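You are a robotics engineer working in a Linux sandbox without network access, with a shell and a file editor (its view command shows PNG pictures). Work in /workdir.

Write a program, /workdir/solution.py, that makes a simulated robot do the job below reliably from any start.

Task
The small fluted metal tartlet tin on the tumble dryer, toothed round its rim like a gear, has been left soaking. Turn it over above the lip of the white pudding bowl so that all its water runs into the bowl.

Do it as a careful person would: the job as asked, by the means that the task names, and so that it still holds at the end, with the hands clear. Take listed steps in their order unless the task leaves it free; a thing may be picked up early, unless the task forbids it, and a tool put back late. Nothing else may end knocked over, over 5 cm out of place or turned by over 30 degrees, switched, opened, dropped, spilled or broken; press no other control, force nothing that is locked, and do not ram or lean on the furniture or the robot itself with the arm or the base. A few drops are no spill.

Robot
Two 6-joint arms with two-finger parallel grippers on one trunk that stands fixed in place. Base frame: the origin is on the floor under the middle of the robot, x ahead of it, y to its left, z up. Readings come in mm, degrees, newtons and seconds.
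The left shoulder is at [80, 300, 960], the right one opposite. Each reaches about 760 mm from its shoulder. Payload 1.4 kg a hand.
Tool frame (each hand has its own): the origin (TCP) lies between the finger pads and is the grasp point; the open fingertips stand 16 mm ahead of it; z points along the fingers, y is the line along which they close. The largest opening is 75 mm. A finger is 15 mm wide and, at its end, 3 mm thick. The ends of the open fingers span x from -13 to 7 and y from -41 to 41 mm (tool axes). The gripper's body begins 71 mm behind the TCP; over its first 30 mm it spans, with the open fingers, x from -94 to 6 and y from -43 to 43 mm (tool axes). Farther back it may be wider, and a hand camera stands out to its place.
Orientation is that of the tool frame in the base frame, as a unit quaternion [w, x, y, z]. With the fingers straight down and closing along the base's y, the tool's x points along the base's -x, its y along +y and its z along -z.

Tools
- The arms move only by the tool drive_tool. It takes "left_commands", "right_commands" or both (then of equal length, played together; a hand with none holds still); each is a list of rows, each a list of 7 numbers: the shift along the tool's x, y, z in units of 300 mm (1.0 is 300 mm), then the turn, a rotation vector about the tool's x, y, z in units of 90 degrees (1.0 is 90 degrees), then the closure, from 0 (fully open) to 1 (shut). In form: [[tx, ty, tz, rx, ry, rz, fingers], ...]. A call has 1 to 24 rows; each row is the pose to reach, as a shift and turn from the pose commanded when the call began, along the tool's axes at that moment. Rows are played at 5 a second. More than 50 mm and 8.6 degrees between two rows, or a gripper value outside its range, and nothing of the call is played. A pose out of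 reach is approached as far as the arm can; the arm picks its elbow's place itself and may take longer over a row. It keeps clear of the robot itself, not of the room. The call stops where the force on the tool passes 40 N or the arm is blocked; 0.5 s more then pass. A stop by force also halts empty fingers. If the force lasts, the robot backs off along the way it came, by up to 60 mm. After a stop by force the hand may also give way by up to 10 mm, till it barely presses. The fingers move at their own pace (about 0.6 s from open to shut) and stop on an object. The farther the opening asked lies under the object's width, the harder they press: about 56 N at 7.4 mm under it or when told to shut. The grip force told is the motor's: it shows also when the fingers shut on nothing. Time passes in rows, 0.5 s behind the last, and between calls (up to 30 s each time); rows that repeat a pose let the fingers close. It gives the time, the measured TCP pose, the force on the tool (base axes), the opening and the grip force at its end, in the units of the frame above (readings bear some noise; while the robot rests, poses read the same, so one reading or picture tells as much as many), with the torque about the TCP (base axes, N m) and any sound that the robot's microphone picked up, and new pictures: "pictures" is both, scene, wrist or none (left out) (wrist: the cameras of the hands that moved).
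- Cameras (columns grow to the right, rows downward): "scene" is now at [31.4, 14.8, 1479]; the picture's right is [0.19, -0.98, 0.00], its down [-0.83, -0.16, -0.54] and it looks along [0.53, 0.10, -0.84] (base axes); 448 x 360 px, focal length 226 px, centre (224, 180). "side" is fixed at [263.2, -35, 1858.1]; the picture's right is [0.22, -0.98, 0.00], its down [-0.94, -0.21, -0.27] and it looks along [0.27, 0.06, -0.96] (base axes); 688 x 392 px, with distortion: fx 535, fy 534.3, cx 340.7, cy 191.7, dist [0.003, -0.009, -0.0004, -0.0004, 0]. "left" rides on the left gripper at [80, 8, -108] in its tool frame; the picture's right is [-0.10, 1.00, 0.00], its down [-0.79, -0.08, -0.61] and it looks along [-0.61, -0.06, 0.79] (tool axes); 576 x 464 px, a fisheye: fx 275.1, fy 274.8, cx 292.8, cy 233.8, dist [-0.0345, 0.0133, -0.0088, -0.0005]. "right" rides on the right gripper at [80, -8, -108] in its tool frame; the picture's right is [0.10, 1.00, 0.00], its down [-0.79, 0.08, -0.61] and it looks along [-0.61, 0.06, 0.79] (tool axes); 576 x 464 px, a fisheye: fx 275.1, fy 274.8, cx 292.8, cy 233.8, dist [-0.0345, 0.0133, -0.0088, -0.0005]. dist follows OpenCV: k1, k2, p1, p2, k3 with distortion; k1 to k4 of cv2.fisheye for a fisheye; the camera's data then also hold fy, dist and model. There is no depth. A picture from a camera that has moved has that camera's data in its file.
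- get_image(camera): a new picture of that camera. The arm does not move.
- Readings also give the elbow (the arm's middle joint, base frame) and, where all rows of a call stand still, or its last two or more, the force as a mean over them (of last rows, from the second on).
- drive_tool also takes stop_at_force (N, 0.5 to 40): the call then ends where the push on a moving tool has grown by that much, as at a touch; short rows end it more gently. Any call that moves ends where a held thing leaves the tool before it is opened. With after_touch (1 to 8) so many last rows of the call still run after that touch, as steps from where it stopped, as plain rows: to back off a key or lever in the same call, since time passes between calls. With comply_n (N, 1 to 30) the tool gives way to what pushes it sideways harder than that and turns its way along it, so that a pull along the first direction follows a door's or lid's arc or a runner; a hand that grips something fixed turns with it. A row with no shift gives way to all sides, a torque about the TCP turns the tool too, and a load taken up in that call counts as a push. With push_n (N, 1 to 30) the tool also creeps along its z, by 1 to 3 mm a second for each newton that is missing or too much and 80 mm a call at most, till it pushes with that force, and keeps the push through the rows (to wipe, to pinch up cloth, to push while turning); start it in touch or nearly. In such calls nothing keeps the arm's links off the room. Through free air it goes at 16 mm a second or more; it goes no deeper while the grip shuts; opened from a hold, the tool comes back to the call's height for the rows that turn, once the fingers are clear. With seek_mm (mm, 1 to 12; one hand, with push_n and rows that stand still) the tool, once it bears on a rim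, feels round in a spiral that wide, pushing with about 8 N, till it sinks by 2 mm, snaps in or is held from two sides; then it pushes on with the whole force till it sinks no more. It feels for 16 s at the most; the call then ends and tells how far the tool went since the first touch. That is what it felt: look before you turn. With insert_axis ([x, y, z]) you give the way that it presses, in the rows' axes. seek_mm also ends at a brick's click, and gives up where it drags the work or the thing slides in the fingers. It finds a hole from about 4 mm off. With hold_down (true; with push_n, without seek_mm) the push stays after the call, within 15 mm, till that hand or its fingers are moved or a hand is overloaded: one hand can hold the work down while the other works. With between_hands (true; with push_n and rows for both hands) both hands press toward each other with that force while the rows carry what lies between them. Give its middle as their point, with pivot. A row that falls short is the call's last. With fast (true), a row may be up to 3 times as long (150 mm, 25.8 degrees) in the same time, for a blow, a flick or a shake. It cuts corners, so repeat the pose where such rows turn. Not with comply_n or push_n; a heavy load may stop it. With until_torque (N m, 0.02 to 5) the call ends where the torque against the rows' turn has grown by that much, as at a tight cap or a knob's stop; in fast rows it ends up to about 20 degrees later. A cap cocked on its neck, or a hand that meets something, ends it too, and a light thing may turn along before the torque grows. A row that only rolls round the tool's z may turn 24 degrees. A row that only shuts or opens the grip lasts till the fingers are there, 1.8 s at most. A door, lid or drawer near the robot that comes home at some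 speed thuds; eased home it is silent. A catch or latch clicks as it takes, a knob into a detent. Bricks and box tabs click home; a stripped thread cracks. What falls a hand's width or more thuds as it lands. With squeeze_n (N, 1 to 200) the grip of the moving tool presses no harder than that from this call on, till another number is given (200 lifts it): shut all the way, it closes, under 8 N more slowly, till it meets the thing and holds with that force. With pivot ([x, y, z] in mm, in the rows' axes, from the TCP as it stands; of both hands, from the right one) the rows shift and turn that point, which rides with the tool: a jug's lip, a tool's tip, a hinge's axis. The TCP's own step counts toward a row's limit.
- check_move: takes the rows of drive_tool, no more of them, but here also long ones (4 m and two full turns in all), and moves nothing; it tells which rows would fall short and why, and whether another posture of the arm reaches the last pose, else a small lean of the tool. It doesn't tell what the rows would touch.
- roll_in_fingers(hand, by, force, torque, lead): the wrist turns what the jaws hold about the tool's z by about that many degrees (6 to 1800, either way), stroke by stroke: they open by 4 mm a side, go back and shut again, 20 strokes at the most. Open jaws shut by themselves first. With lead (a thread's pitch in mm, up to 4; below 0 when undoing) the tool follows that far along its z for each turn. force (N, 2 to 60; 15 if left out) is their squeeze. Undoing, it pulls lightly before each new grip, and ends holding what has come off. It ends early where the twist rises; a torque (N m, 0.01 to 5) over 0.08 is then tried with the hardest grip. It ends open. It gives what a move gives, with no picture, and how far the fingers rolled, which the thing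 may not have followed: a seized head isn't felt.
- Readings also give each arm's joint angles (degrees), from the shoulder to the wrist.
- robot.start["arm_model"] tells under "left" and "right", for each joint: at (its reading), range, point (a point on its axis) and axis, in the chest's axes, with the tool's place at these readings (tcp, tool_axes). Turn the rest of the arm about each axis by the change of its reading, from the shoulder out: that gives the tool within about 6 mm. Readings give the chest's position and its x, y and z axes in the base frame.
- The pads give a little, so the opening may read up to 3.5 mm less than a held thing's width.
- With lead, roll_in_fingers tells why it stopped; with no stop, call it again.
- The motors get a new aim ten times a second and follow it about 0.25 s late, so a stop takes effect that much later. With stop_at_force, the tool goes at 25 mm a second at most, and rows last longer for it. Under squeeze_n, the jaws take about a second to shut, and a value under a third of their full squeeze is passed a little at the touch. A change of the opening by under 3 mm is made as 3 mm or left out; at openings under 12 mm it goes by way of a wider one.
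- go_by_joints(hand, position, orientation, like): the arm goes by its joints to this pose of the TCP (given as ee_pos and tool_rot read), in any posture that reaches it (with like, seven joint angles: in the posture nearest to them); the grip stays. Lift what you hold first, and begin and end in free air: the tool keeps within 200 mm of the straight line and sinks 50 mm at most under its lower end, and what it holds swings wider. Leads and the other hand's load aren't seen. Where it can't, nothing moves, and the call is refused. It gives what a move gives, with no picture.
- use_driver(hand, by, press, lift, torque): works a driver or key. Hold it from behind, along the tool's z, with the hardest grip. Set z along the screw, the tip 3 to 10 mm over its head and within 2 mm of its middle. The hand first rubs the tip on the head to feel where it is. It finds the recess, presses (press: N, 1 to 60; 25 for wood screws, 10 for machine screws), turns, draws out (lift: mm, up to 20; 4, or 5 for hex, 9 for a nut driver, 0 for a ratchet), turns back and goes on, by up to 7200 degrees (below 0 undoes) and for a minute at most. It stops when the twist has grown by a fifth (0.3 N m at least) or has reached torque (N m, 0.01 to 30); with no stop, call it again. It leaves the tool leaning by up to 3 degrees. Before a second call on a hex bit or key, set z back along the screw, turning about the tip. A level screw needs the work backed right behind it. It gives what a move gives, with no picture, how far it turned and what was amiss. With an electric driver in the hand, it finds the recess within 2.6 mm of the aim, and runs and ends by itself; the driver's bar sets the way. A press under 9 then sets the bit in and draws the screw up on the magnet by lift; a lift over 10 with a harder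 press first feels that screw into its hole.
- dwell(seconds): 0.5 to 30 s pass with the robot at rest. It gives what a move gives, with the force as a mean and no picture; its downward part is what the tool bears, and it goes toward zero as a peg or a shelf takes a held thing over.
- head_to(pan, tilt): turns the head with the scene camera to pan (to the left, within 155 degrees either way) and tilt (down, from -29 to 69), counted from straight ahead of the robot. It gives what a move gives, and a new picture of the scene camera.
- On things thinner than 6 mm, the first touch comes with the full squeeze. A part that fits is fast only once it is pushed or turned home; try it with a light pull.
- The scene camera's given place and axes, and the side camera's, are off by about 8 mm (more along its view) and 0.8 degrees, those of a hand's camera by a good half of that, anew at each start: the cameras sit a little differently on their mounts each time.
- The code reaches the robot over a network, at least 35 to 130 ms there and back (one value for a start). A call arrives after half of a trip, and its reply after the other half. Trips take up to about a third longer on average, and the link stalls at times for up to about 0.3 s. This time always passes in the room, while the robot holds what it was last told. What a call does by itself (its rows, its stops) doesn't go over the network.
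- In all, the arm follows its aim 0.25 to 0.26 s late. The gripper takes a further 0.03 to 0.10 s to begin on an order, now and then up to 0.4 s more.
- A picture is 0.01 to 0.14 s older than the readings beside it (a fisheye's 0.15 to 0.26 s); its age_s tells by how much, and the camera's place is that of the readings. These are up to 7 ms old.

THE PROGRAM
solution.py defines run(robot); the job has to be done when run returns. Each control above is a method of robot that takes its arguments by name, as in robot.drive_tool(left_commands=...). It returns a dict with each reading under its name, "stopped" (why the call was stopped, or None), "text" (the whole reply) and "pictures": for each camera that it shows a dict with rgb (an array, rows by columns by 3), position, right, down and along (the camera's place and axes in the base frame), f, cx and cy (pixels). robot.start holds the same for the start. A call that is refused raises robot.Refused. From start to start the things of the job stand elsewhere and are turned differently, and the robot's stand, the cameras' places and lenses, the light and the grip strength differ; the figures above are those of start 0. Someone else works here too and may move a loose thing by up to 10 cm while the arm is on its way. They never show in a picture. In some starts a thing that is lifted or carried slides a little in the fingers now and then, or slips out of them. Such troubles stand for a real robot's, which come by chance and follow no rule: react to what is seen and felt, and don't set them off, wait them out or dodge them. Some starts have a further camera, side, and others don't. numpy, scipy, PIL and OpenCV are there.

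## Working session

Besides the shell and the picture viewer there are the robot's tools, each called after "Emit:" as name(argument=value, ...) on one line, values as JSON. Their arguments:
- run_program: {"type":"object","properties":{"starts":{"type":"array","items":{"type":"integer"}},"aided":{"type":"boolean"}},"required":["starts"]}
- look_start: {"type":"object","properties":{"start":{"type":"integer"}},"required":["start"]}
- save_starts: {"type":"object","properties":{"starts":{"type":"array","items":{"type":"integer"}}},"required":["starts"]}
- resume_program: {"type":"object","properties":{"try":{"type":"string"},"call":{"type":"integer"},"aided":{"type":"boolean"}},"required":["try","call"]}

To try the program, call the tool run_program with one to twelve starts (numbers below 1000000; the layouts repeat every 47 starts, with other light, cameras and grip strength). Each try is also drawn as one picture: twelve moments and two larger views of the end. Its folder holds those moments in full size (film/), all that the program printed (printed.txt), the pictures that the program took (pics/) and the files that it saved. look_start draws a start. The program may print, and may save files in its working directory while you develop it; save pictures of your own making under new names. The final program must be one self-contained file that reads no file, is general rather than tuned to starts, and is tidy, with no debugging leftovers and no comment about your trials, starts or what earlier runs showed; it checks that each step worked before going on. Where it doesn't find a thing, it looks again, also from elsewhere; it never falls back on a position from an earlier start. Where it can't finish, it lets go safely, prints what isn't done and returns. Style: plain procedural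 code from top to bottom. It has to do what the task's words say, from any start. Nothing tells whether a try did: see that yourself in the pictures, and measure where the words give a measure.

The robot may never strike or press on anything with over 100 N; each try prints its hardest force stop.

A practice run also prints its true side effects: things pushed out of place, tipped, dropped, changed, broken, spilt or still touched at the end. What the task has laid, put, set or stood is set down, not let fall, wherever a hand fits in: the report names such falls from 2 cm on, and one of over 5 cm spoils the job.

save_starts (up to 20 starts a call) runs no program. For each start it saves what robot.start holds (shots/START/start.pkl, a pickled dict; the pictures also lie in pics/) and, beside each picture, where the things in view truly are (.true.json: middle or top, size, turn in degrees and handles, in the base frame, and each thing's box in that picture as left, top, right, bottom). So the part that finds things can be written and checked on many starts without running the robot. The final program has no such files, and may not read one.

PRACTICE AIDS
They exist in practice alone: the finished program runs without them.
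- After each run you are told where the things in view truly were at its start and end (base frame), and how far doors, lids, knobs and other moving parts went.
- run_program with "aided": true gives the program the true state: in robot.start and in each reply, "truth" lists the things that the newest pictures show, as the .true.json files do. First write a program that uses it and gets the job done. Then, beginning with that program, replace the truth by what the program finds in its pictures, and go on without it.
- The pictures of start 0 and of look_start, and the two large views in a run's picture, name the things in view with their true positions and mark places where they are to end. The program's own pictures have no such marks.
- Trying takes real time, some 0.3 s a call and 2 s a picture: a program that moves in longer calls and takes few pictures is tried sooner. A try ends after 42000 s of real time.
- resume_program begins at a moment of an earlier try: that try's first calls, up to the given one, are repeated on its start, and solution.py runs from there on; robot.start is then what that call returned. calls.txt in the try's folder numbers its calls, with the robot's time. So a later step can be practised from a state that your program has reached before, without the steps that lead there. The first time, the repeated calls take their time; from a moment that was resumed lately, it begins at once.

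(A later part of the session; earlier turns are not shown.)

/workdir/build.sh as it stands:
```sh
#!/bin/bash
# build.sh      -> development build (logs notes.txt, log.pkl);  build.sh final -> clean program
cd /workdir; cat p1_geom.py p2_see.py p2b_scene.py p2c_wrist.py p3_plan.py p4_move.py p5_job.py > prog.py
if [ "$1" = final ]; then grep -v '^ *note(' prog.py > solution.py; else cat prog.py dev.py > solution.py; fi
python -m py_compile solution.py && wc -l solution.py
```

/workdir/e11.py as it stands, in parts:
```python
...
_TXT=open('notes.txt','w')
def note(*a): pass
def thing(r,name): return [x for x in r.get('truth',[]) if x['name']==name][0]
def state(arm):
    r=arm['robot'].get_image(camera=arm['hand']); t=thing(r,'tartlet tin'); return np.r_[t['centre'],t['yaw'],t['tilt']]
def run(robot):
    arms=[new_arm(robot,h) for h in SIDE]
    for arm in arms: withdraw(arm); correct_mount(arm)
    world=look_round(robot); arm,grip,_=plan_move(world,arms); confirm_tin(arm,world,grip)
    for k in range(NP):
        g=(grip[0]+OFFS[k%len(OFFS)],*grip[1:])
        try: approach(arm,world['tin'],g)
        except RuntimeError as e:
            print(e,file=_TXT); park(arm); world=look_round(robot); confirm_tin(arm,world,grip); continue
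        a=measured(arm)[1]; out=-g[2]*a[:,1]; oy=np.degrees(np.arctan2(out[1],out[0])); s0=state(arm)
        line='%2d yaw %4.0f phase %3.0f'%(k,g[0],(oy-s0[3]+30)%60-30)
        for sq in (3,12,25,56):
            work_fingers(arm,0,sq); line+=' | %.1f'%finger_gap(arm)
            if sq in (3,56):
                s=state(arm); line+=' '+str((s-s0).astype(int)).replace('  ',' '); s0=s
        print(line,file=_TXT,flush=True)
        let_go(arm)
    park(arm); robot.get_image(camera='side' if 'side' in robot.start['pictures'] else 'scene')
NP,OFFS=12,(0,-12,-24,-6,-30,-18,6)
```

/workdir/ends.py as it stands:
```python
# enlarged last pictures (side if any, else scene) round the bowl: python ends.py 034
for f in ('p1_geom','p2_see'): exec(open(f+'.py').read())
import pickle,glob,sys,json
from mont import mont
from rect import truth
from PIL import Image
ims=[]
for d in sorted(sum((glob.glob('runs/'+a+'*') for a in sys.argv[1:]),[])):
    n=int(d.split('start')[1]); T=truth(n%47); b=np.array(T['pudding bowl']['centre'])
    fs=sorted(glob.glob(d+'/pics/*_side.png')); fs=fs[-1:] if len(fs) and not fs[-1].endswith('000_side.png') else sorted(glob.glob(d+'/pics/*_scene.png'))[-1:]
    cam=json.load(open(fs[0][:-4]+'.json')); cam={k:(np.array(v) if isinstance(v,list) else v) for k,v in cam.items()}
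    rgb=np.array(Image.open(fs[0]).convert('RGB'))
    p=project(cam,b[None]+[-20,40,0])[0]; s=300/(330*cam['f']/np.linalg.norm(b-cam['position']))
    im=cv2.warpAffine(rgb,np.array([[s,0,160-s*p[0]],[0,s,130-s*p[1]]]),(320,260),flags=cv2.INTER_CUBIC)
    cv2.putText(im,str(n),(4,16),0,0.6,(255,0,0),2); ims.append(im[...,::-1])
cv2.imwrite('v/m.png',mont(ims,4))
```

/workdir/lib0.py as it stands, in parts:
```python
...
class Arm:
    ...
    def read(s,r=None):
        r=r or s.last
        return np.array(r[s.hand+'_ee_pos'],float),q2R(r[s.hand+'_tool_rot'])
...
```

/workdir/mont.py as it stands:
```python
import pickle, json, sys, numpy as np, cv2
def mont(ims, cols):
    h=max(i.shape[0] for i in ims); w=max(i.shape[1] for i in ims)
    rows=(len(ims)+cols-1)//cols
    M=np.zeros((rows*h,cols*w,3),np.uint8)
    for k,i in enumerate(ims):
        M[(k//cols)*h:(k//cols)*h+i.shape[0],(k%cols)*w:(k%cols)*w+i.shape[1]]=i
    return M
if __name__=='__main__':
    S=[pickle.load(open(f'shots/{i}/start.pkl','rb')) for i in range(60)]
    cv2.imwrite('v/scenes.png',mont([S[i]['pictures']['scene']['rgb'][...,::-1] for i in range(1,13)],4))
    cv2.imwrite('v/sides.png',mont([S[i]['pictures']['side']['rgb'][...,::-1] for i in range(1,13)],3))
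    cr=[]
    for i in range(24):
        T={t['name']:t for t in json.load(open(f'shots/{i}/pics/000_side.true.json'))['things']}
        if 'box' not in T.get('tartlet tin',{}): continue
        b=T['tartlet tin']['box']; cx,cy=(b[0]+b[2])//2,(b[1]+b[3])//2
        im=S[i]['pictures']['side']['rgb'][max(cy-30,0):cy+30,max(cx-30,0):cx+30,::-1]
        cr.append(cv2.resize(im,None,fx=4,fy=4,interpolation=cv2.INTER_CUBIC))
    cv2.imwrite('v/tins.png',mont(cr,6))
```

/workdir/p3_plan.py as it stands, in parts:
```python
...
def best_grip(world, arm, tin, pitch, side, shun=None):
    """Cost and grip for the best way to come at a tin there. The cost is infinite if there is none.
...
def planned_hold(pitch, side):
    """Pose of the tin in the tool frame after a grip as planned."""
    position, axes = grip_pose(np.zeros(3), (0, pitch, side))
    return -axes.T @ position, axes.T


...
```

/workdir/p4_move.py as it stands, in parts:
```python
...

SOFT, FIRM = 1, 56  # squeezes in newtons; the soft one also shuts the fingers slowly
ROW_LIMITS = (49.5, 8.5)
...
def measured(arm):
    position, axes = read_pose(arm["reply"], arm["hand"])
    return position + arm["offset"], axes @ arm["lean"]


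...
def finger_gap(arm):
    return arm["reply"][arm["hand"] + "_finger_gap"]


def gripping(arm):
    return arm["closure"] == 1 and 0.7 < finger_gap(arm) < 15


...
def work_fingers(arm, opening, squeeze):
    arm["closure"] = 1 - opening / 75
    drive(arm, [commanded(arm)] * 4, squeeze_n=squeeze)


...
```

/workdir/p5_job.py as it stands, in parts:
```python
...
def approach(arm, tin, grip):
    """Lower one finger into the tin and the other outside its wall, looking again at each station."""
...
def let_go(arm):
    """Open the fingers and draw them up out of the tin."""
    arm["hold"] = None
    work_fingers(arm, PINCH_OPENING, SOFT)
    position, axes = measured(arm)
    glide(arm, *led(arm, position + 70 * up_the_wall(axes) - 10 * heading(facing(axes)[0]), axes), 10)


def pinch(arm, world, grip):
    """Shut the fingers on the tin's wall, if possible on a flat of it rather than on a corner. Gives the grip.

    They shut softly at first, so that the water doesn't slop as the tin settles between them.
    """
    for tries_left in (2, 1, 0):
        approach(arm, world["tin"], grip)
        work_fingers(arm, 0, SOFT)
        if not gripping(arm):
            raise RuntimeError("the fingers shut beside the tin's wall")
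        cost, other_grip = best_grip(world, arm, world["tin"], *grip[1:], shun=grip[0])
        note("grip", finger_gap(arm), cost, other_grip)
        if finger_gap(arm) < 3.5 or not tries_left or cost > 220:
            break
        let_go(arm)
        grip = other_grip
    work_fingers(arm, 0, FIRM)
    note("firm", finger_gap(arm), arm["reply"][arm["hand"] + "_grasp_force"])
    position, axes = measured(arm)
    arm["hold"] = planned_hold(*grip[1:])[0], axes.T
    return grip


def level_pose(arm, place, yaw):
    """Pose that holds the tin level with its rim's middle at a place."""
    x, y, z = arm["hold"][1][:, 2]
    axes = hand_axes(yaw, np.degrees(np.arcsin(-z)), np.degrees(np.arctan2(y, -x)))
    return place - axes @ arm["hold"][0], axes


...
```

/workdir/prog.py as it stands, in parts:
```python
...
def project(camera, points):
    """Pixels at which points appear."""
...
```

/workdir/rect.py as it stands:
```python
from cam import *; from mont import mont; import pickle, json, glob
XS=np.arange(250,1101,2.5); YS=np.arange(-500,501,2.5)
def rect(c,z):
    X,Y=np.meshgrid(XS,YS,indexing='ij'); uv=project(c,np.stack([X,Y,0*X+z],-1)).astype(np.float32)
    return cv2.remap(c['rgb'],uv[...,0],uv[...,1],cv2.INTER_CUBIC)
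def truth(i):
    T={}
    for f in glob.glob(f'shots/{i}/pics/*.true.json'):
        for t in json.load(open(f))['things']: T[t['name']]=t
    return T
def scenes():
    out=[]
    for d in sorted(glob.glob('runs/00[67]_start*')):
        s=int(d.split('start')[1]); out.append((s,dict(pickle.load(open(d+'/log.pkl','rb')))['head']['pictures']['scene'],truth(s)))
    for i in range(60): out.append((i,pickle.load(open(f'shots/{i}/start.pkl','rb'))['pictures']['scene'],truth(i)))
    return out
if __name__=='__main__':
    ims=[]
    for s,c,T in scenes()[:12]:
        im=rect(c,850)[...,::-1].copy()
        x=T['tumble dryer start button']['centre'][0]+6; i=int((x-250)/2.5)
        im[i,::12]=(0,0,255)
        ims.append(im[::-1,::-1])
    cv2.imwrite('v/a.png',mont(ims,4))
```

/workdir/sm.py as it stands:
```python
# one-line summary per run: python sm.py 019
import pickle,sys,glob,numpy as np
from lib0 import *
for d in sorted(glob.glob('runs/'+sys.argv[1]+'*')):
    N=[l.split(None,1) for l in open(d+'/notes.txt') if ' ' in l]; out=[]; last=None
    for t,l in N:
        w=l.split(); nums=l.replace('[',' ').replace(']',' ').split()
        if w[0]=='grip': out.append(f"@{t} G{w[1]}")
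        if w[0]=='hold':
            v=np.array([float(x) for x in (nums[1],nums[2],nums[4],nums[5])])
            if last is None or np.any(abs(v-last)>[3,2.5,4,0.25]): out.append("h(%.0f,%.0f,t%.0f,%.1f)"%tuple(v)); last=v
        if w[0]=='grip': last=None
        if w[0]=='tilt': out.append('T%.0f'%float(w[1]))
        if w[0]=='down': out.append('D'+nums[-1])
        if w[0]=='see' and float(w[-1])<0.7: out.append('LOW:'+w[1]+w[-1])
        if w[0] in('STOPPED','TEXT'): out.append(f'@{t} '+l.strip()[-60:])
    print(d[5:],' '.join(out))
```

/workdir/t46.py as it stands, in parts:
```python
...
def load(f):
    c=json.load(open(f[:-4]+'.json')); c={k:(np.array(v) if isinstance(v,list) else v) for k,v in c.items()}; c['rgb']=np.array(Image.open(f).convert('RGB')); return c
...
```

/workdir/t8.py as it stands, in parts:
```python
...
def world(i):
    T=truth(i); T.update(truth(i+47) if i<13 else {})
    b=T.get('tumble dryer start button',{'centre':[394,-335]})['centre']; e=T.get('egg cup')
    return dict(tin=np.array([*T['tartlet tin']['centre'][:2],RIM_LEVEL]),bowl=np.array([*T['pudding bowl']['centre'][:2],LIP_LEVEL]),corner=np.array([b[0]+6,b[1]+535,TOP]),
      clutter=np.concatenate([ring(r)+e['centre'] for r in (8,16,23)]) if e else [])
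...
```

Emit:
run_program(starts=[205,226,234,231], aided=true)

```text
start 205: the program ran to its end; ended at 197 s after 141 calls; force stops 0; side effects: none; picture: runs/044_start205/film.png
truly, at the start (base frame, mm): tartlet tin middle [578.0, 134.0, 863.0], turned -110.0 degrees; pudding bowl middle [585.0, -16.0, 880.0], turned 111.0 degrees; tumble dryer start button middle [344.0, -285.0, 760.0], slid to -0.0 (shut 0.0, open 2.0); washing machine start button middle [364.0, 345.0, 760.0], slid to -0.0 (shut 0.0, open 2.0); tumble dryer power button middle [344.0, -180.0, 760.0], slid to -0.0 (shut 0.0, open 2.0); tumble dryer water tank middle [418.0, 158.0, 768.0], slid to 0.0 (shut 0.0, open 200.0); washing machine power button middle [364.0, 450.0, 760.0], slid to -0.0 (shut 0.0, open 2.0); sock middle [619.0, 448.0, 855.0], its own corners (two of the hem, then the upper outer ends) [[476.0, 577.0, 859.0], [553.0, 386.0, 852.0], [800.0, 363.0, 853.0], [799.0, 443.0, 855.0]], the middle of its top edge [571.0, 468.0, 852.0], 100% lying open; tumble dryer program dial middle [336.0, -25.0, 776.0], turned to -0.0 degrees (shut 0.0, open 315.0); washing machine program dial middle [356.0, 605.0, 776.0], turned to -0.0 degrees (shut 0.0, open 315.0); egg cup middle [817.0, 150.0, 877.0], turned -180.0 degrees
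truly, at the end (base frame, mm): tartlet tin middle [583.0, 121.0, 863.0], turned -132.0 degrees; pudding bowl middle [585.0, -16.0, 880.0], turned 111.0 degrees; sock middle [619.0, 448.0, 855.0], its own corners (two of the hem, then the upper outer ends) [[476.0, 577.0, 859.0], [553.0, 386.0, 852.0], [800.0, 363.0, 853.0], [799.0, 443.0, 855.0]], the middle of its top edge [571.0, 468.0, 852.0], 100% lying open; washing machine program dial middle [356.0, 605.0, 776.0], turned to -0.0 degrees (shut 0.0, open 315.0); tumble dryer water tank middle [418.0, 158.0, 768.0], slid to 0.0 (shut 0.0, open 200.0); sock middle [619.0, 718.0, 855.0], its own corners (two of the hem, then the upper outer ends) [[476.0, 847.0, 859.0], [553.0, 656.0, 852.0], [800.0, 633.0, 853.0], [799.0, 713.0, 855.0]], the middle of its top edge [571.0, 738.0, 852.0], 100% lying open
truly, parts that move: tumble dryer start button slides from 0 (shut) to 2 (open) mm: -0 at the start, -0 to -0 on the way, -0 at the end; washing machine start button slides from 0 (shut) to 2 (open) mm: -0 at the start, -0 to -0 on the way, -0 at the end; tumble dryer power button slides from 0 (shut) to 2 (open) mm: -0 at the start, -0 to -0 on the way, -0 at the end; tumble dryer water tank slides from 0 (shut) to 200 (open) mm: 0 at the start, 0 to 0 on the way, 0 at the end; washing machine power button slides from 0 (shut) to 2 (open) mm: -0 at the start, -0 to -0 on the way, -0 at the end; tumble dryer program dial turns from 0 (shut) to 315 (open) degrees: -0 at the start, -0 to -0 on the way, -0 at the end; washing machine program dial turns from 0 (shut) to 315 (open) degrees: -0 at the start, -0 to -0 on the way, -0 at the end
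Done: the water is in the bowl, and the empty tin stands on the dryer.

start 226: the program ran to its end; ended at 125 s after 89 calls; force stops 0; side effects: none; picture: runs/044_start226/film.png
truly, at the start (base frame, mm): tartlet tin middle [441.0, 21.0, 863.0], turned -52.0 degrees; pudding bowl middle [739.0, -128.0, 880.0], turned -52.0 degrees; tumble dryer start button middle [394.0, -285.0, 760.0], slid to -0.0 (shut 0.0, open 2.0); washing machine start button middle [414.0, 345.0, 760.0], slid to -0.0 (shut 0.0, open 2.0); tumble dryer power button middle [394.0, -180.0, 760.0], slid to -0.0 (shut 0.0, open 2.0); washing machine power button middle [414.0, 450.0, 760.0], slid to -0.0 (shut 0.0, open 2.0); tumble dryer water tank middle [468.0, 158.0, 768.0], slid to 0.0 (shut 0.0, open 200.0); tumble dryer program dial middle [386.0, -25.0, 776.0], turned to -0.0 degrees (shut 0.0, open 315.0); sock middle [669.0, 448.0, 855.0], its own corners (two of the hem, then the upper outer ends) [[526.0, 577.0, 859.0], [603.0, 386.0, 852.0], [850.0, 363.0, 853.0], [849.0, 443.0, 855.0]], the middle of its top edge [621.0, 468.0, 852.0], 100% lying open; washing machine program dial middle [406.0, 605.0, 776.0], turned to -0.0 degrees (shut 0.0, open 315.0); egg cup middle [762.0, 150.0, 877.0], turned -180.0 degrees
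truly, at the end (base frame, mm): tartlet tin middle [454.0, 25.0, 863.0], turned -43.0 degrees; pudding bowl middle [739.0, -128.0, 880.0], turned -52.0 degrees; washing machine power button middle [414.0, 450.0, 760.0], slid to -0.0 (shut 0.0, open 2.0); tumble dryer start button middle [394.0, -285.0, 760.0], slid to -0.0 (shut 0.0, open 2.0); washing machine start button middle [414.0, 345.0, 760.0], slid to -0.0 (shut 0.0, open 2.0); washing machine program dial middle [406.0, 605.0, 776.0], turned to -0.0 degrees (shut 0.0, open 315.0); sock middle [669.0, 448.0, 855.0], its own corners (two of the hem, then the upper outer ends) [[526.0, 577.0, 859.0], [603.0, 386.0, 852.0], [850.0, 363.0, 853.0], [849.0, 443.0, 855.0]], the middle of its top edge [621.0, 468.0, 852.0], 100% lying open; tumble dryer power button middle [394.0, -180.0, 760.0], slid to -0.0 (shut 0.0, open 2.0); tumble dryer water tank middle [468.0, 158.0, 768.0], slid to 0.0 (shut 0.0, open 200.0)
truly, parts that move: tumble dryer start button slides from 0 (shut) to 2 (open) mm: -0 at the start, -0 to -0 on the way, -0 at the end; washing machine start button slides from 0 (shut) to 2 (open) mm: -0 at the start, -0 to -0 on the way, -0 at the end; tumble dryer power button slides from 0 (shut) to 2 (open) mm: -0 at the start, -0 to -0 on the way, -0 at the end; washing machine power button slides from 0 (shut) to 2 (open) mm: -0 at the start, -0 to -0 on the way, -0 at the end; tumble dryer water tank slides from 0 (shut) to 200 (open) mm: 0 at the start, 0 to 0 on the way, 0 at the end; tumble dryer program dial turns from 0 (shut) to 315 (open) degrees: -0 at the start, -0 to -0 on the way, -0 at the end; washing machine program dial turns from 0 (shut) to 315 (open) degrees: -0 at the start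, -0 to -0 on the way, -0 at the end; tumble dryer door turns from 0 (shut) to 130 (open) degrees: 0 at the start, 0 to 0 on the way, 0 at the end
Done: the water is in the bowl, and the empty tin stands on the dryer.

start 234: the program ran to its end; ended at 157 s after 110 calls; force stops 0; side effects: none; picture: runs/044_start234/film.png
truly, at the start (base frame, mm): tartlet tin middle [412.0, 62.0, 863.0], turned -31.0 degrees; pudding bowl middle [485.0, -96.0, 880.0], turned -179.0 degrees; washing machine start button middle [364.0, 295.0, 760.0], slid to -0.0 (shut 0.0, open 2.0); tumble dryer start button middle [344.0, -335.0, 760.0], slid to -0.0 (shut 0.0, open 2.0); tumble dryer power button middle [344.0, -230.0, 760.0], slid to -0.0 (shut 0.0, open 2.0); washing machine power button middle [364.0, 400.0, 760.0], slid to -0.0 (shut 0.0, open 2.0); tumble dryer water tank middle [418.0, 108.0, 768.0], slid to 0.0 (shut 0.0, open 200.0); sock middle [619.0, 398.0, 855.0], its own corners (two of the hem, then the upper outer ends) [[476.0, 527.0, 859.0], [553.0, 336.0, 852.0], [800.0, 313.0, 853.0], [799.0, 393.0, 855.0]], the middle of its top edge [571.0, 418.0, 852.0], 100% lying open; tumble dryer program dial middle [336.0, -75.0, 776.0], turned to -0.0 degrees (shut 0.0, open 315.0); washing machine program dial middle [356.0, 555.0, 776.0], turned to -0.0 degrees (shut 0.0, open 315.0); egg cup middle [624.0, 100.0, 877.0], turned -180.0 degrees; sock middle [619.0, 668.0, 855.0], its own corners (two of the hem, then the upper outer ends) [[476.0, 797.0, 859.0], [553.0, 606.0, 852.0], [800.0, 583.0, 853.0], [799.0, 663.0, 855.0]], the middle of its top edge [571.0, 688.0, 852.0], 100% lying open
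truly, at the end (base frame, mm): tartlet tin middle [419.0, 52.0, 863.0], turned -43.0 degrees; pudding bowl middle [485.0, -96.0, 880.0], turned -179.0 degrees; sock middle [619.0, 398.0, 855.0], its own corners (two of the hem, then the upper outer ends) [[476.0, 527.0, 859.0], [553.0, 336.0, 852.0], [800.0, 313.0, 853.0], [799.0, 393.0, 855.0]], the middle of its top edge [571.0, 418.0, 852.0], 100% lying open; washing machine program dial middle [356.0, 555.0, 776.0], turned to -0.0 degrees (shut 0.0, open 315.0); tumble dryer water tank middle [418.0, 108.0, 768.0], slid to 0.0 (shut 0.0, open 200.0); egg cup middle [624.0, 100.0, 877.0], turned -180.0 degrees; sock middle [619.0, 668.0, 855.0], its own corners (two of the hem, then the upper outer ends) [[476.0, 797.0, 859.0], [553.0, 606.0, 852.0], [800.0, 583.0, 853.0], [799.0, 663.0, 855.0]], the middle of its top edge [571.0, 688.0, 852.0], 100% lying open; tumble dryer program dial middle [336.0, -75.0, 776.0], turned to -0.0 degrees (shut 0.0, open 315.0)
truly, parts that move: washing machine start button slides from 0 (shut) to 2 (open) mm: -0 at the start, -0 to -0 on the way, -0 at the end; tumble dryer start button slides from 0 (shut) to 2 (open) mm: -0 at the start, -0 to -0 on the way, -0 at the end; tumble dryer power button slides from 0 (shut) to 2 (open) mm: -0 at the start, -0 to -0 on the way, -0 at the end; washing machine power button slides from 0 (shut) to 2 (open) mm: -0 at the start, -0 to -0 on the way, -0 at the end; tumble dryer water tank slides from 0 (shut) to 200 (open) mm: 0 at the start, 0 to 0 on the way, 0 at the end; tumble dryer program dial turns from 0 (shut) to 315 (open) degrees: -0 at the start, -0 to -0 on the way, -0 at the end; washing machine program dial turns from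 0 (shut) to 315 (open) degrees: -0 at the start, -0 to -0 on the way, -0 at the end; washing machine soap drawer slides from 0 (shut) to 200 (open) mm: 0 at the start, 0 to 0 on the way, 0 at the end
Done: the water is in the bowl, and the empty tin stands on the dryer.

start 231: the program ran to its end; ended at 298 s after 227 calls; force stops 0; side effects: none; picture: runs/044_start231/film.png
truly, at the start (base frame, mm): tartlet tin middle [615.0, 116.0, 863.0], turned -29.0 degrees; pudding bowl middle [675.0, -242.0, 880.0], turned -133.0 degrees; washing machine start button middle [414.0, 295.0, 760.0], slid to -0.0 (shut 0.0, open 2.0); tumble dryer start button middle [394.0, -335.0, 760.0], slid to -0.0 (shut 0.0, open 2.0); tumble dryer power button middle [394.0, -230.0, 760.0], slid to -0.0 (shut 0.0, open 2.0); washing machine power button middle [414.0, 400.0, 760.0], slid to -0.0 (shut 0.0, open 2.0); tumble dryer water tank middle [468.0, 108.0, 768.0], slid to 0.0 (shut 0.0, open 200.0); tumble dryer program dial middle [386.0, -75.0, 776.0], turned to -0.0 degrees (shut 0.0, open 315.0); washing machine program dial middle [406.0, 555.0, 776.0], turned to -0.0 degrees (shut 0.0, open 315.0); sock middle [669.0, 398.0, 855.0], its own corners (two of the hem, then the upper outer ends) [[526.0, 527.0, 859.0], [603.0, 336.0, 852.0], [850.0, 313.0, 853.0], [849.0, 393.0, 855.0]], the middle of its top edge [621.0, 418.0, 852.0], 100% lying open; egg cup middle [720.0, 57.0, 877.0], turned -180.0 degrees
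truly, at the end (base frame, mm): tartlet tin middle [617.0, 92.0, 863.0], turned -87.0 degrees; pudding bowl middle [675.0, -242.0, 880.0], turned -133.0 degrees; washing machine power button middle [414.0, 400.0, 760.0], slid to -0.0 (shut 0.0, open 2.0); tumble dryer start button middle [394.0, -335.0, 760.0], slid to -0.0 (shut 0.0, open 2.0); washing machine start button middle [414.0, 295.0, 760.0], slid to -0.0 (shut 0.0, open 2.0); washing machine program dial middle [406.0, 555.0, 776.0], turned to -0.0 degrees (shut 0.0, open 315.0); tumble dryer power button middle [394.0, -230.0, 760.0], slid to -0.0 (shut 0.0, open 2.0); sock middle [669.0, 398.0, 855.0], its own corners (two of the hem, then the upper outer ends) [[526.0, 527.0, 859.0], [603.0, 336.0, 852.0], [850.0, 313.0, 853.0], [849.0, 393.0, 855.0]], the middle of its top edge [621.0, 418.0, 852.0], 100% lying open; tumble dryer water tank middle [468.0, 108.0, 768.0], slid to 0.0 (shut 0.0, open 200.0); tumble dryer program dial middle [386.0, -75.0, 776.0], turned to -0.0 degrees (shut 0.0, open 315.0); sock middle [669.0, 668.0, 855.0], its own corners (two of the hem, then the upper outer ends) [[526.0, 797.0, 859.0], [603.0, 606.0, 852.0], [850.0, 583.0, 853.0], [849.0, 663.0, 855.0]], the middle of its top edge [621.0, 688.0, 852.0], 100% lying open
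truly, parts that move: washing machine start button slides from 0 (shut) to 2 (open) mm: -0 at the start, -0 to -0 on the way, -0 at the end; tumble dryer start button slides from 0 (shut) to 2 (open) mm: -0 at the start, -0 to -0 on the way, -0 at the end; tumble dryer power button slides from 0 (shut) to 2 (open) mm: -0 at the start, -0 to -0 on the way, -0 at the end; washing machine power button slides from 0 (shut) to 2 (open) mm: -0 at the start, -0 to -0 on the way, -0 at the end; tumble dryer water tank slides from 0 (shut) to 200 (open) mm: 0 at the start, 0 to 0 on the way, 0 at the end; tumble dryer program dial turns from 0 (shut) to 315 (open) degrees: -0 at the start, -0 to -0 on the way, -0 at the end; washing machine program dial turns from 0 (shut) to 315 (open) degrees: -0 at the start, -0 to -0 on the way, -0 at the end; spin dryer lid turns from 0 (shut) to 92 (open) degrees: -0 at the start, -0 to -0 on the way, -0 at the end
Trouble: the tin has slid to the fingertips
Done: the water is in the bowl, and the empty tin stands on the dryer.
```

```bash
cd /workdir && ./build.sh final; for d in runs/044*; do echo $d; grep "plan\|lip d\|head look\|grip\|tilt [0-9]* *[0-9.]* [0-9]" $d/notes.txt | grep -v " hold " | sed 's/np.float64//g;s/turn.*\]//' | cut -c1-90 | tr '\n' '|'; echo; done; python ends.py 044
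```

```text
996 solution.py
runs/044_start205
11 plan 0.0 left ((-28.165956529225532), 45, 1) None|23 plan 0.0 left ((-29.279667015943893), 45, 1) None|28 plan 0.0 left ((-29.32175086965006), 45, 1) None|46 grip 4.3 15.46 ((-58.4577632747902), 45, 1)|71 grip 6.4 2.87 ((-29.174426593293514), 45, 1)|96 grip 9.1 13.23 ((-59.4831327511031), 45, 1)|109 see measure_bowl lip d [11.1 -5.8  1.8]  0.86|119 head look [0. 0. 0.] 0.91 0.9|132 see measure_bowl lip d [12.5  0.9  3.5]  0.91|153 tilt 137.15 137.26|
runs/044_start226
10 plan 56.0 right ((29.51384357499569), 27, 1) None|14 plan 56.0 right ((29.837284463974022), 27, 1) None|31 grip 2.1 63.23 ((0.14465610865022427), 27, 1)|45 see measure_bowl lip d [ 1.  -7.2 -2.1]  0.82|55 head look [0. 0. 0.] 0.93 0.92|67 see measure_bowl lip d [-0.5 -2.  -0.8]  0.81|85 tilt 136.96 136.83|
runs/044_start231
10 plan 25.0 right ((20.61448173995693), 40, 1) None|22 plan 25.0 right ((27.06796173328584), 35, 1) None|27 plan 25.0 right ((22.224536139927423), 40, 1) None|49 grip 9.3 97.2 ((2.0242495230635527), 40, 1)|70 grip 6.9 69.96 ((26.53361604697018), 40, 1)|97 grip 2.3 76.11 ((1.0604784446305686), 40, 1)|126 plan 8.0 right ((25.91254794231127), 40, 1) None|132 plan 10.0 right ((21.367704157241242), 40, 1) None|159 grip 4.1 73.9 ((1.5926693340783586), 40, 1)|180 grip 4.1 27.65 ((30.929115783136595), 40, 1)|200 grip 9.6 20.82 ((0.2247227299681569), 40, 1)|218 see measure_bowl lip d [-8.2 18.1 -2.2]  0.88|229 head look [ 0. -4.  0.] 0.76 0.8|239 see measure_bowl lip d [-10.8  18.1  -1.5]  0.75|258 tilt 137.04 137.06|
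runs/044_start234
10 plan 0.0 left ((-42.93223104134667), 45, 1) None|21 plan 0.0 left ((-46.23538948605518), 45, 1) None|26 plan 0.0 left ((-46.70464487200206), 45, 1) None|43 grip 8.7 16.17 ((-75.6631984939469), 45, 1)|66 grip 2.3 1.23 ((-45.97117154656103), 45, 1)|77 see measure_bowl lip d [-6.6  5.   3.7]  0.85|86 head look [0. 0. 0.] 0.91 0.9|98 see measure_bowl lip d [-7.   6.8  3.2]  0.84|116 tilt 133.85 133.47|
```

View /workdir/v/m.png

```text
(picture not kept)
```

```bash
cd /workdir; cat > t47.py <<'E'
for f in ('p1_geom',): exec(open(f+'.py').read())
import pickle,glob,sys
for d in sorted(glob.glob('runs/'+sys.argv[1]+'*')):
    L=pickle.load(open(d+'/log.pkl','rb')); last=None
    def tin(o): return next((x for x in o.get('truth',[]) if x['name']=='tartlet tin'),None) if isinstance(o,dict) else None
    for i,(n,st,k,o) in enumerate(L):
        if n=='drive_tool' and st[-3:-1]==['pinch','work_fingers']:
            h='left' if 'left_commands' in k else 'right'; w,x,y,z=o[h+'_tool_rot']; a=Rotation.from_quat([x,y,z,w]).as_matrix()
            t=tin(o) or next(tin(e[3]) for e in L[i:] if tin(e[3]))
            oy=np.degrees(np.arctan2(-a[1,1],-a[0,1]))
            print(d[-3:],'%.0f'%o['time'],k['squeeze_n'],o[h+'_finger_gap'],o[h+'_grasp_force'],'phase %.0f'%((oy-t['yaw'])%60),'tilt',t['tilt'],t['foot_top_z'],o[h+'_ee_pos'][2])
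E
python t47.py 044; grep -B8 -A3 "^9[7-9] \|^10[0-9] " runs/044_start231/notes.txt | cut -c1-110 | tail -22
```

```text
80 see approach tin d [-1.5 -4.   2. ] turn [-0.1 -0.6  0. ] 0.84
82 see approach tin d [-0.4 -0.7  0.4] turn [-0.2 -0.7 -0. ] 0.82
87 see approach tin d [ 2.3 -2.2  4. ] turn [ 0.3 -1.4 -0. ] 0.87
94 miss [ 0.9 -1.3  0.3]
97 grip 2.3 76.11 (np.float64(1.0604784446305686), 40, 1)
99 firm 1.7 51.7
99 see measure_hold tin d [ 2.6  0.9 -6.7] turn [-0.5  0.1 -0. ] 0.89
99 hold [29.1 -4.1] tilt 0.0 1.7
103 see measure_hold tin d [ 1.2  0.3 -0.4] turn [-0.4  0.2 -0. ] 0.76
103 hold [29.5 -4.5] tilt 0.9 1.7
103 place [-10.   0.   0.]
103 see measure_hold tin d [-0.3 -0.   0.2] turn [-0.7  0.2 -0. ] 0.75
103 hold [29.4 -4.4] tilt 0.9 1.7
105 see measure_hold tin d [ 0.6  0.4 -0.1] turn [-0.6 -0.1 -0. ] 0.88
105 hold [29.8 -4.5] tilt 0.75 1.7
108 see measure_hold tin d [ 0. -0.  0.] turn [-0.6 -0.2 -0. ] 0.86
108 hold [29.8 -4.5] tilt 0.44 1.7
109 see measure_hold tin d [0. 0. 0.] turn [-0.6 -0.2 -0. ] 0.88
109 hold [29.8 -4.5] tilt 0.03 1.7
116 down [10.1  6.7  4.   0.1 -2.  -2.8 -3.5 -3.4]
126 survey (array([620.,  96.]), array([ 688., -256.]), array([408., 200.]), 191, np.float64(0.8), 0.11)
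126 plan 8.0 right (np.float64(25.91254794231127), 40, 1) None
```

```bash
cd /workdir && sed -i "s/st\[-3:-1\]==\['pinch','work_fingers'\]/'pinch' in st and 'work_fingers' in st and 'approach' not in st and 'let_go' not in st/" t47.py && python t47.py 044; sed -n '/^54 /,/^97 /p;' runs/044_start231/notes.txt | cut -c1-100 | head -0; python sm.py 044
```

```text
205 46 1 4.3 6.1 phase 25 tilt 4 [849.0, 879.0] 880.1
205 71 1 6.4 27.2 phase 14 tilt 2 [849.0, 877.0] 881.3
205 96 1 9.1 1.6 phase 48 tilt 0 [850.0, 876.0] 881.7
205 98 56 7.1 53.4 phase 46 tilt 4 [849.0, 879.0] 884.1
226 31 1 2.1 29.6 phase 31 tilt 2 [849.0, 877.0] 873.5
226 33 56 2.1 28.9 phase 31 tilt 2 [849.0, 877.0] 873.6
231 49 1 9.3 5.1 phase 5 tilt 2 [849.0, 877.0] 880.1
231 70 1 6.9 3.0 phase 44 tilt 1 [849.0, 877.0] 874.9
231 97 1 2.3 4.7 phase 33 tilt 0 [850.0, 876.0] 886.7
231 99 56 1.7 51.7 phase 33 tilt 1 [850.0, 876.0] 887.2
231 159 1 4.1 20.5 phase 31 tilt 5 [848.0, 881.0] 875.8
231 180 1 4.1 19.8 phase 27 tilt 3 [849.0, 878.0] 876.4
231 200 1 9.6 4.6 phase 2 tilt 3 [849.0, 878.0] 876.9
231 202 56 8.6 51.2 phase 1 tilt 3 [849.0, 879.0] 877.3
234 43 1 8.7 4.2 phase 59 tilt 1 [849.0, 877.0] 886.5
234 66 1 2.3 18.4 phase 30 tilt 2 [849.0, 877.0] 886.4
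234 67 56 2.3 18.9 phase 30 tilt 2 [849.0, 877.0] 886.3
044_start205 @46 G4.3 @71 G6.4 @96 G9.1 h(26,4,t0,7.1) LOW:measure_hold0.59 T137 D0.1
044_start226 @31 G2.1 h(27,1,t0,2.1) T137 D0.6
044_start231 @49 G9.3 @70 G6.9 @97 G2.3 h(29,-4,t0,1.7) D-3.4 @159 G4.1 @180 G4.1 @200 G9.6 h(25,6,t0,8.6) h(26,7,t6,8.6) h(26,7,t0,8.5) T137 D3.
044_start234 @43 G8.7 @66 G2.3 h(26,3,t0,2.3) LOW:measure_hold0.53 T134 LOW:measure_hold0.57 LOW:measure_hold0.68 D-1.7
```

```bash
cd /workdir; python - <<'E'
def sub(f,old,new):
    s=open(f).read(); assert s.count(old)==1,(f,old); open(f,'w').write(s.replace(old,new))
sub('p4_move.py','SOFT, FIRM = 1, 56','SOFT, FIRM = 3, 56')
s=open('p5_job.py').read()
sub('p5_job.py',s[s.index('def pinch'):s.index('def level_pose')],'''def shut_on_wall(arm):
    """Shut softly, so that the water doesn't slop as the tin settles between the fingers, and then firmly."""
    work_fingers(arm, 0, SOFT)
    note("soft", finger_gap(arm), arm["reply"][arm["hand"] + "_grasp_force"])
    work_fingers(arm, 0, FIRM)
    if arm["reply"][arm["hand"] + "_grasp_force"] < 0.75 * FIRM:
        note("weak", finger_gap(arm), arm["reply"][arm["hand"] + "_grasp_force"])
        work_fingers(arm, finger_gap(arm) + 4, FIRM)
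        work_fingers(arm, 0, FIRM)
    note("firm", finger_gap(arm), arm["reply"][arm["hand"] + "_grasp_force"])
    if not gripping(arm):
        raise RuntimeError("the fingers shut beside the tin's wall")


def pinch(arm, world, grip):
    """Take the tin by its wall, if possible by a flat of it rather than by a corner. Gives the grip."""
    for tries_left in (2, 1, 0):
        approach(arm, world["tin"], grip)
        shut_on_wall(arm)
        cost, other_grip = best_grip(world, arm, world["tin"], *grip[1:], shun=grip[0])
        note("grip", finger_gap(arm), cost, other_grip)
        if finger_gap(arm) < 3.5 or not tries_left or cost > 220:
            break
        let_go(arm)
        grip = other_grip
    position, axes = measured(arm)
    arm["hold"] = planned_hold(*grip[1:])[0], axes.T
    return grip


''')
s=open('e11.py').read()
a=s.index("        for sq in (3,12"); b=s.index("        print(line")
s=s[:a]+"        _N.clear(); shut_on_wall(arm); line+=' '+' '.join(_N)+' '+str((state(arm)-s0).astype(int)).replace('  ',' ')\n"+s[b:]
s=s.replace("def note(*a): pass","_N=[]\ndef note(*a): _N.append(' '.join(map(str,a)))").replace("NP,OFFS=12,(0,-12,-24,-6,-30,-18,6)","NP,OFFS=9,(0,-10,-20,-4,-24,-14,4)")
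open('e11.py','w').write(s)
E
./build.sh final; cp solution.py old4/solution_final_045.py; cat p1_geom.py p2_see.py p2b_scene.py p2c_wrist.py p3_plan.py p4_move.py p5_job.py e11.py > solution.py
```

```text
1001 solution.py
```

Emit:
run_program(starts=[225,231,234], aided=true)

```text
start 225: the program ran to its end; ended at 250 s after 212 calls; force stops 0; side effects: something was spilt; picture: runs/045_start225/film.png
truly, at the start (base frame, mm): tartlet tin middle [461.0, -85.0, 863.0], turned 69.0 degrees; pudding bowl middle [447.0, -259.0, 880.0], turned -74.0 degrees; washing machine start button middle [364.0, 295.0, 760.0], slid to -0.0 (shut 0.0, open 2.0); tumble dryer start button middle [344.0, -335.0, 760.0], slid to -0.0 (shut 0.0, open 2.0); tumble dryer power button middle [344.0, -230.0, 760.0], slid to -0.0 (shut 0.0, open 2.0); washing machine power button middle [364.0, 400.0, 760.0], slid to -0.0 (shut 0.0, open 2.0); tumble dryer water tank middle [418.0, 108.0, 768.0], slid to 0.0 (shut 0.0, open 200.0); sock middle [619.0, 398.0, 855.0], its own corners (two of the hem, then the upper outer ends) [[476.0, 527.0, 859.0], [553.0, 336.0, 852.0], [800.0, 313.0, 853.0], [799.0, 393.0, 855.0]], the middle of its top edge [571.0, 418.0, 852.0], 100% lying open; tumble dryer program dial middle [336.0, -75.0, 776.0], turned to -0.0 degrees (shut 0.0, open 315.0); washing machine program dial middle [356.0, 555.0, 776.0], turned to -0.0 degrees (shut 0.0, open 315.0); egg cup middle [670.0, -19.0, 877.0], turned -180.0 degrees; sock middle [619.0, 668.0, 855.0], its own corners (two of the hem, then the upper outer ends) [[476.0, 797.0, 859.0], [553.0, 606.0, 852.0], [800.0, 583.0, 853.0], [799.0, 663.0, 855.0]], the middle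 of its top edge [571.0, 688.0, 852.0], 100% lying open
truly, at the end (base frame, mm): tartlet tin middle [502.0, -49.0, 863.0], turned 106.0 degrees; pudding bowl middle [447.0, -259.0, 880.0], turned -74.0 degrees; sock middle [619.0, 398.0, 855.0], its own corners (two of the hem, then the upper outer ends) [[476.0, 527.0, 859.0], [553.0, 336.0, 852.0], [800.0, 313.0, 853.0], [799.0, 393.0, 855.0]], the middle of its top edge [571.0, 418.0, 852.0], 100% lying open; washing machine program dial middle [356.0, 555.0, 776.0], turned to -0.0 degrees (shut 0.0, open 315.0); sock middle [619.0, 668.0, 855.0], its own corners (two of the hem, then the upper outer ends) [[476.0, 797.0, 859.0], [553.0, 606.0, 852.0], [800.0, 583.0, 853.0], [799.0, 663.0, 855.0]], the middle of its top edge [571.0, 688.0, 852.0], 100% lying open; tumble dryer program dial middle [336.0, -75.0, 776.0], turned to -0.0 degrees (shut 0.0, open 315.0); tumble dryer water tank middle [418.0, 108.0, 768.0], slid to 0.0 (shut 0.0, open 200.0); washing machine soap drawer middle [447.0, 736.0, 770.0], slid to 0.0 (shut 0.0, open 200.0)
truly, parts that move: washing machine start button slides from 0 (shut) to 2 (open) mm: -0 at the start, -0 to -0 on the way, -0 at the end; tumble dryer start button slides from 0 (shut) to 2 (open) mm: -0 at the start, -0 to -0 on the way, -0 at the end; tumble dryer power button slides from 0 (shut) to 2 (open) mm: -0 at the start, -0 to -0 on the way, -0 at the end; washing machine power button slides from 0 (shut) to 2 (open) mm: -0 at the start, -0 to -0 on the way, -0 at the end; tumble dryer water tank slides from 0 (shut) to 200 (open) mm: 0 at the start, 0 to 0 on the way, 0 at the end; tumble dryer program dial turns from 0 (shut) to 315 (open) degrees: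 -0 at the start, -0 to -0 on the way, -0 at the end; washing machine program dial turns from 0 (shut) to 315 (open) degrees: -0 at the start, -0 to -0 on the way, -0 at the end; washing machine soap drawer slides from 0 (shut) to 200 (open) mm: 0 at the start, 0 to 0 on the way, 0 at the end

start 231: the program ran to its end; ended at 256 s after 224 calls; force stops 0; side effects: none; picture: runs/045_start231/film.png
truly, at the start (base frame, mm): tartlet tin middle [615.0, 116.0, 863.0], turned -29.0 degrees; pudding bowl middle [675.0, -242.0, 880.0], turned -133.0 degrees; washing machine start button middle [414.0, 295.0, 760.0], slid to -0.0 (shut 0.0, open 2.0); tumble dryer start button middle [394.0, -335.0, 760.0], slid to -0.0 (shut 0.0, open 2.0); tumble dryer power button middle [394.0, -230.0, 760.0], slid to -0.0 (shut 0.0, open 2.0); washing machine power button middle [414.0, 400.0, 760.0], slid to -0.0 (shut 0.0, open 2.0); tumble dryer water tank middle [468.0, 108.0, 768.0], slid to 0.0 (shut 0.0, open 200.0); tumble dryer program dial middle [386.0, -75.0, 776.0], turned to -0.0 degrees (shut 0.0, open 315.0); washing machine program dial middle [406.0, 555.0, 776.0], turned to -0.0 degrees (shut 0.0, open 315.0); sock middle [669.0, 398.0, 855.0], its own corners (two of the hem, then the upper outer ends) [[526.0, 527.0, 859.0], [603.0, 336.0, 852.0], [850.0, 313.0, 853.0], [849.0, 393.0, 855.0]], the middle of its top edge [621.0, 418.0, 852.0], 100% lying open; egg cup middle [720.0, 57.0, 877.0], turned -180.0 degrees
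truly, at the end (base frame, mm): tartlet tin middle [645.0, 71.0, 863.0], turned -73.0 degrees; pudding bowl middle [675.0, -242.0, 880.0], turned -133.0 degrees; washing machine power button middle [414.0, 400.0, 760.0], slid to -0.0 (shut 0.0, open 2.0); tumble dryer start button middle [394.0, -335.0, 760.0], slid to -0.0 (shut 0.0, open 2.0); washing machine start button middle [414.0, 295.0, 760.0], slid to -0.0 (shut 0.0, open 2.0); washing machine program dial middle [406.0, 555.0, 776.0], turned to -0.0 degrees (shut 0.0, open 315.0); sock middle [669.0, 398.0, 855.0], its own corners (two of the hem, then the upper outer ends) [[526.0, 527.0, 859.0], [603.0, 336.0, 852.0], [850.0, 313.0, 853.0], [849.0, 393.0, 855.0]], the middle of its top edge [621.0, 418.0, 852.0], 100% lying open; tumble dryer power button middle [394.0, -230.0, 760.0], slid to -0.0 (shut 0.0, open 2.0); tumble dryer water tank middle [468.0, 108.0, 768.0], slid to 0.0 (shut 0.0, open 200.0); sock middle [669.0, 668.0, 855.0], its own corners (two of the hem, then the upper outer ends) [[526.0, 797.0, 859.0], [603.0, 606.0, 852.0], [850.0, 583.0, 853.0], [849.0, 663.0, 855.0]], the middle of its top edge [621.0, 688.0, 852.0], 100% lying open
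truly, parts that move: washing machine start button slides from 0 (shut) to 2 (open) mm: -0 at the start, -0 to -0 on the way, -0 at the end; tumble dryer start button slides from 0 (shut) to 2 (open) mm: -0 at the start, -0 to -0 on the way, -0 at the end; tumble dryer power button slides from 0 (shut) to 2 (open) mm: -0 at the start, -0 to -0 on the way, -0 at the end; washing machine power button slides from 0 (shut) to 2 (open) mm: -0 at the start, -0 to -0 on the way, -0 at the end; tumble dryer water tank slides from 0 (shut) to 200 (open) mm: 0 at the start, 0 to 0 on the way, 0 at the end; tumble dryer program dial turns from 0 (shut) to 315 (open) degrees: -0 at the start, -0 to -0 on the way, -0 at the end; washing machine program dial turns from 0 (shut) to 315 (open) degrees: -0 at the start, -0 to -0 on the way, -0 at the end

start 234: the program ran to its end; ended at 222 s after 183 calls; force stops 0; side effects: none; picture: runs/045_start234/film.png
truly, at the start (base frame, mm): tartlet tin middle [412.0, 62.0, 863.0], turned -31.0 degrees; pudding bowl middle [485.0, -96.0, 880.0], turned -179.0 degrees; washing machine start button middle [364.0, 295.0, 760.0], slid to -0.0 (shut 0.0, open 2.0); tumble dryer start button middle [344.0, -335.0, 760.0], slid to -0.0 (shut 0.0, open 2.0); tumble dryer power button middle [344.0, -230.0, 760.0], slid to -0.0 (shut 0.0, open 2.0); washing machine power button middle [364.0, 400.0, 760.0], slid to -0.0 (shut 0.0, open 2.0); tumble dryer water tank middle [418.0, 108.0, 768.0], slid to 0.0 (shut 0.0, open 200.0); sock middle [619.0, 398.0, 855.0], its own corners (two of the hem, then the upper outer ends) [[476.0, 527.0, 859.0], [553.0, 336.0, 852.0], [800.0, 313.0, 853.0], [799.0, 393.0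, 855.0]], the middle of its top edge [571.0, 418.0, 852.0], 100% lying open; tumble dryer program dial middle [336.0, -75.0, 776.0], turned to -0.0 degrees (shut 0.0, open 315.0); washing machine program dial middle [356.0, 555.0, 776.0], turned to -0.0 degrees (shut 0.0, open 315.0); egg cup middle [624.0, 100.0, 877.0], turned -180.0 degrees; sock middle [619.0, 668.0, 855.0], its own corners (two of the hem, then the upper outer ends) [[476.0, 797.0, 859.0], [553.0, 606.0, 852.0], [800.0, 583.0, 853.0], [799.0, 663.0, 855.0]], the middle of its top edge [571.0, 688.0, 852.0], 100% lying open
truly, at the end (base frame, mm): tartlet tin middle [419.0, 8.0, 863.0], turned -97.0 degrees; pudding bowl middle [485.0, -96.0, 880.0], turned -179.0 degrees; sock middle [619.0, 398.0, 855.0], its own corners (two of the hem, then the upper outer ends) [[476.0, 527.0, 859.0], [553.0, 336.0, 852.0], [800.0, 313.0, 853.0], [799.0, 393.0, 855.0]], the middle of its top edge [571.0, 418.0, 852.0], 100% lying open; washing machine program dial middle [356.0, 555.0, 776.0], turned to -0.0 degrees (shut 0.0, open 315.0); tumble dryer water tank middle [418.0, 108.0, 768.0], slid to 0.0 (shut 0.0, open 200.0); egg cup middle [624.0, 100.0, 877.0], turned -180.0 degrees; tumble dryer program dial middle [336.0, -75.0, 776.0], turned to -0.0 degrees (shut 0.0, open 315.0)
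truly, parts that move: washing machine start button slides from 0 (shut) to 2 (open) mm: -0 at the start, -0 to -0 on the way, -0 at the end; tumble dryer start button slides from 0 (shut) to 2 (open) mm: -0 at the start, -0 to -0 on the way, -0 at the end; tumble dryer power button slides from 0 (shut) to 2 (open) mm: -0 at the start, -0 to -0 on the way, -0 at the end; washing machine power button slides from 0 (shut) to 2 (open) mm: -0 at the start, -0 to -0 on the way, -0 at the end; tumble dryer water tank slides from 0 (shut) to 200 (open) mm: 0 at the start, 0 to 0 on the way, 0 at the end; tumble dryer program dial turns from 0 (shut) to 315 (open) degrees: -0 at the start, -0 to -0 on the way, -0 at the end; washing machine program dial turns from 0 (shut) to 315 (open) degrees: -0 at the start, -0 to -0 on the way, -0 at the end; washing machine soap drawer slides from 0 (shut) to 200 (open) mm: 0 at the start, 0 to 0 on the way, 0 at the end
```

```bash
cd /workdir && ./build.sh final; for d in runs/045*; do echo $d; cat $d/notes.txt; done; python - <<'E'
for f in ('p1_geom','p2_see'): exec(open(f+'.py').read())
import glob,json
from mont import mont
from rect import truth
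ims=[]
for d in sorted(glob.glob('runs/045*')):
    f=sorted(glob.glob(d+'/pics/*_side.png'))[-1]; c=json.load(open(f[:-4]+'.json')); c={k:(np.array(v) if isinstance(v,list) else v) for k,v in c.items()}
    t=np.array(truth(int(d[-3:])%47)['tartlet tin']['centre']); p=project(c,t[None]+[15,0,0])[0]; s=2.4
    ims.append(cv2.warpAffine(cv2.imread(f),np.array([[s,0,170-s*p[0]],[0,s,140-s*p[1]]]),(340,280),flags=cv2.INTER_CUBIC))
cv2.imwrite('v/m.png',mont(ims,3))
E
```

```text
1001 solution.py
runs/045_start225
 0 yaw   32 phase  19 soft 6.2 6.3 firm 4.8 54.6 [ 4 3 1 -2 4]
 1 yaw   22 phase  11 soft 8.7 7.4 weak 8.7 7.8 firm 7.3 55.3 [6 3 1 4 5]
 2 yaw   12 phase  -4 soft 2.8 6.2 firm 2.2 54.8 [ 6 5 0 24 2]
 3 yaw   28 phase -12 soft 5.3 7.2 firm 4.5 55.2 [2 2 0 8 0]
 4 yaw    8 phase  20 soft 8.1 6.4 weak 8.1 6.0 firm 6.7 55.2 [6 3 1 7 4]
 5 yaw   18 phase  23 soft 2.5 7.2 firm 1.7 55.6 [ 5 5 1 -7 3]
 6 yaw   36 phase -12 soft 2.5 6.9 firm 1.7 55.2 [ 5 6 0 17 1]
 7 yaw   32 phase  26 soft 2.2 18.1 weak 2.2 18.5 firm 1.7 54.7 [ 4 4 0 -5 2]
 8 yaw   22 phase  21 soft 2.5 19.2 weak 2.5 19.0 firm 1.7 55.0 [ 7  4  0 -11  2]
runs/045_start231
 0 yaw   21 phase  -2 soft 9.1 5.1 firm 7.9 50.1 [ 1 -5 1 0 5]
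 1 yaw   11 phase -10 soft 8.9 5.6 weak 8.9 6.3 firm 7.5 51.8 [ 8 0 1 -6 4]
 2 yaw    1 phase -16 soft 6.8 1.7 firm 5.2 51.8 [ 2 -7 0 1 1]
 3 yaw   17 phase  -7 soft 8.3 6.0 firm 7.4 52.6 [ 5 1 1 -4 4]
 4 yaw   -3 phase -23 soft 5.4 6.6 firm 4.1 51.8 [ 4 -6 0 -3 1]
 5 yaw    7 phase -11 soft 9.0 4.3 firm 7.6 49.8 [ 6 -3 1 -4 3]
 6 yaw   25 phase  11 soft 8.5 5.8 firm 7.7 51.7 [-2 -5 1 -3 2]
 7 yaw   21 phase  11 soft 2.5 6.0 firm 1.8 52.0 [ 7  1  0 -22  1]
 8 yaw   11 phase  23 soft 2.6 5.6 firm 1.9 52.2 [ 2 -2 0 -8 2]
runs/045_start234
 0 yaw  -43 phase  -8 soft 9.0 5.7 weak 9.0 6.5 firm 7.6 56.2 [ 4 -5 1 -6 4]
 1 yaw  -53 phase -11 soft 7.4 47.8 firm 7.4 48.0 [ 3 -6 1 -5 4]
 2 yaw  -63 phase -15 soft 9.2 1.4 firm 7.4 51.9 [ 1 -8  1 -10  4]
 3 yaw  -47 phase  12 soft 2.8 5.3 firm 1.8 56.1 [ 0 -6  0 -18  1]
 4 yaw  -67 phase  10 soft 2.5 6.9 firm 1.6 55.9 [ -1 -7  0 -19  2]
 5 yaw  -57 phase -21 soft 2.5 7.4 firm 1.6 55.6 [-1 -3 0 9 1]
 6 yaw  -39 phase -12 soft 8.3 4.3 firm 7.1 55.9 [ 1 -6 1 -3 3]
 7 yaw  -43 phase -12 soft 9.2 2.6 firm 7.6 54.2 [ 0 -6 1 -6 3]
 8 yaw  -53 phase -16 soft 8.3 2.4 firm 6.7 55.6 [ 1 -5 1 -4 3]
```

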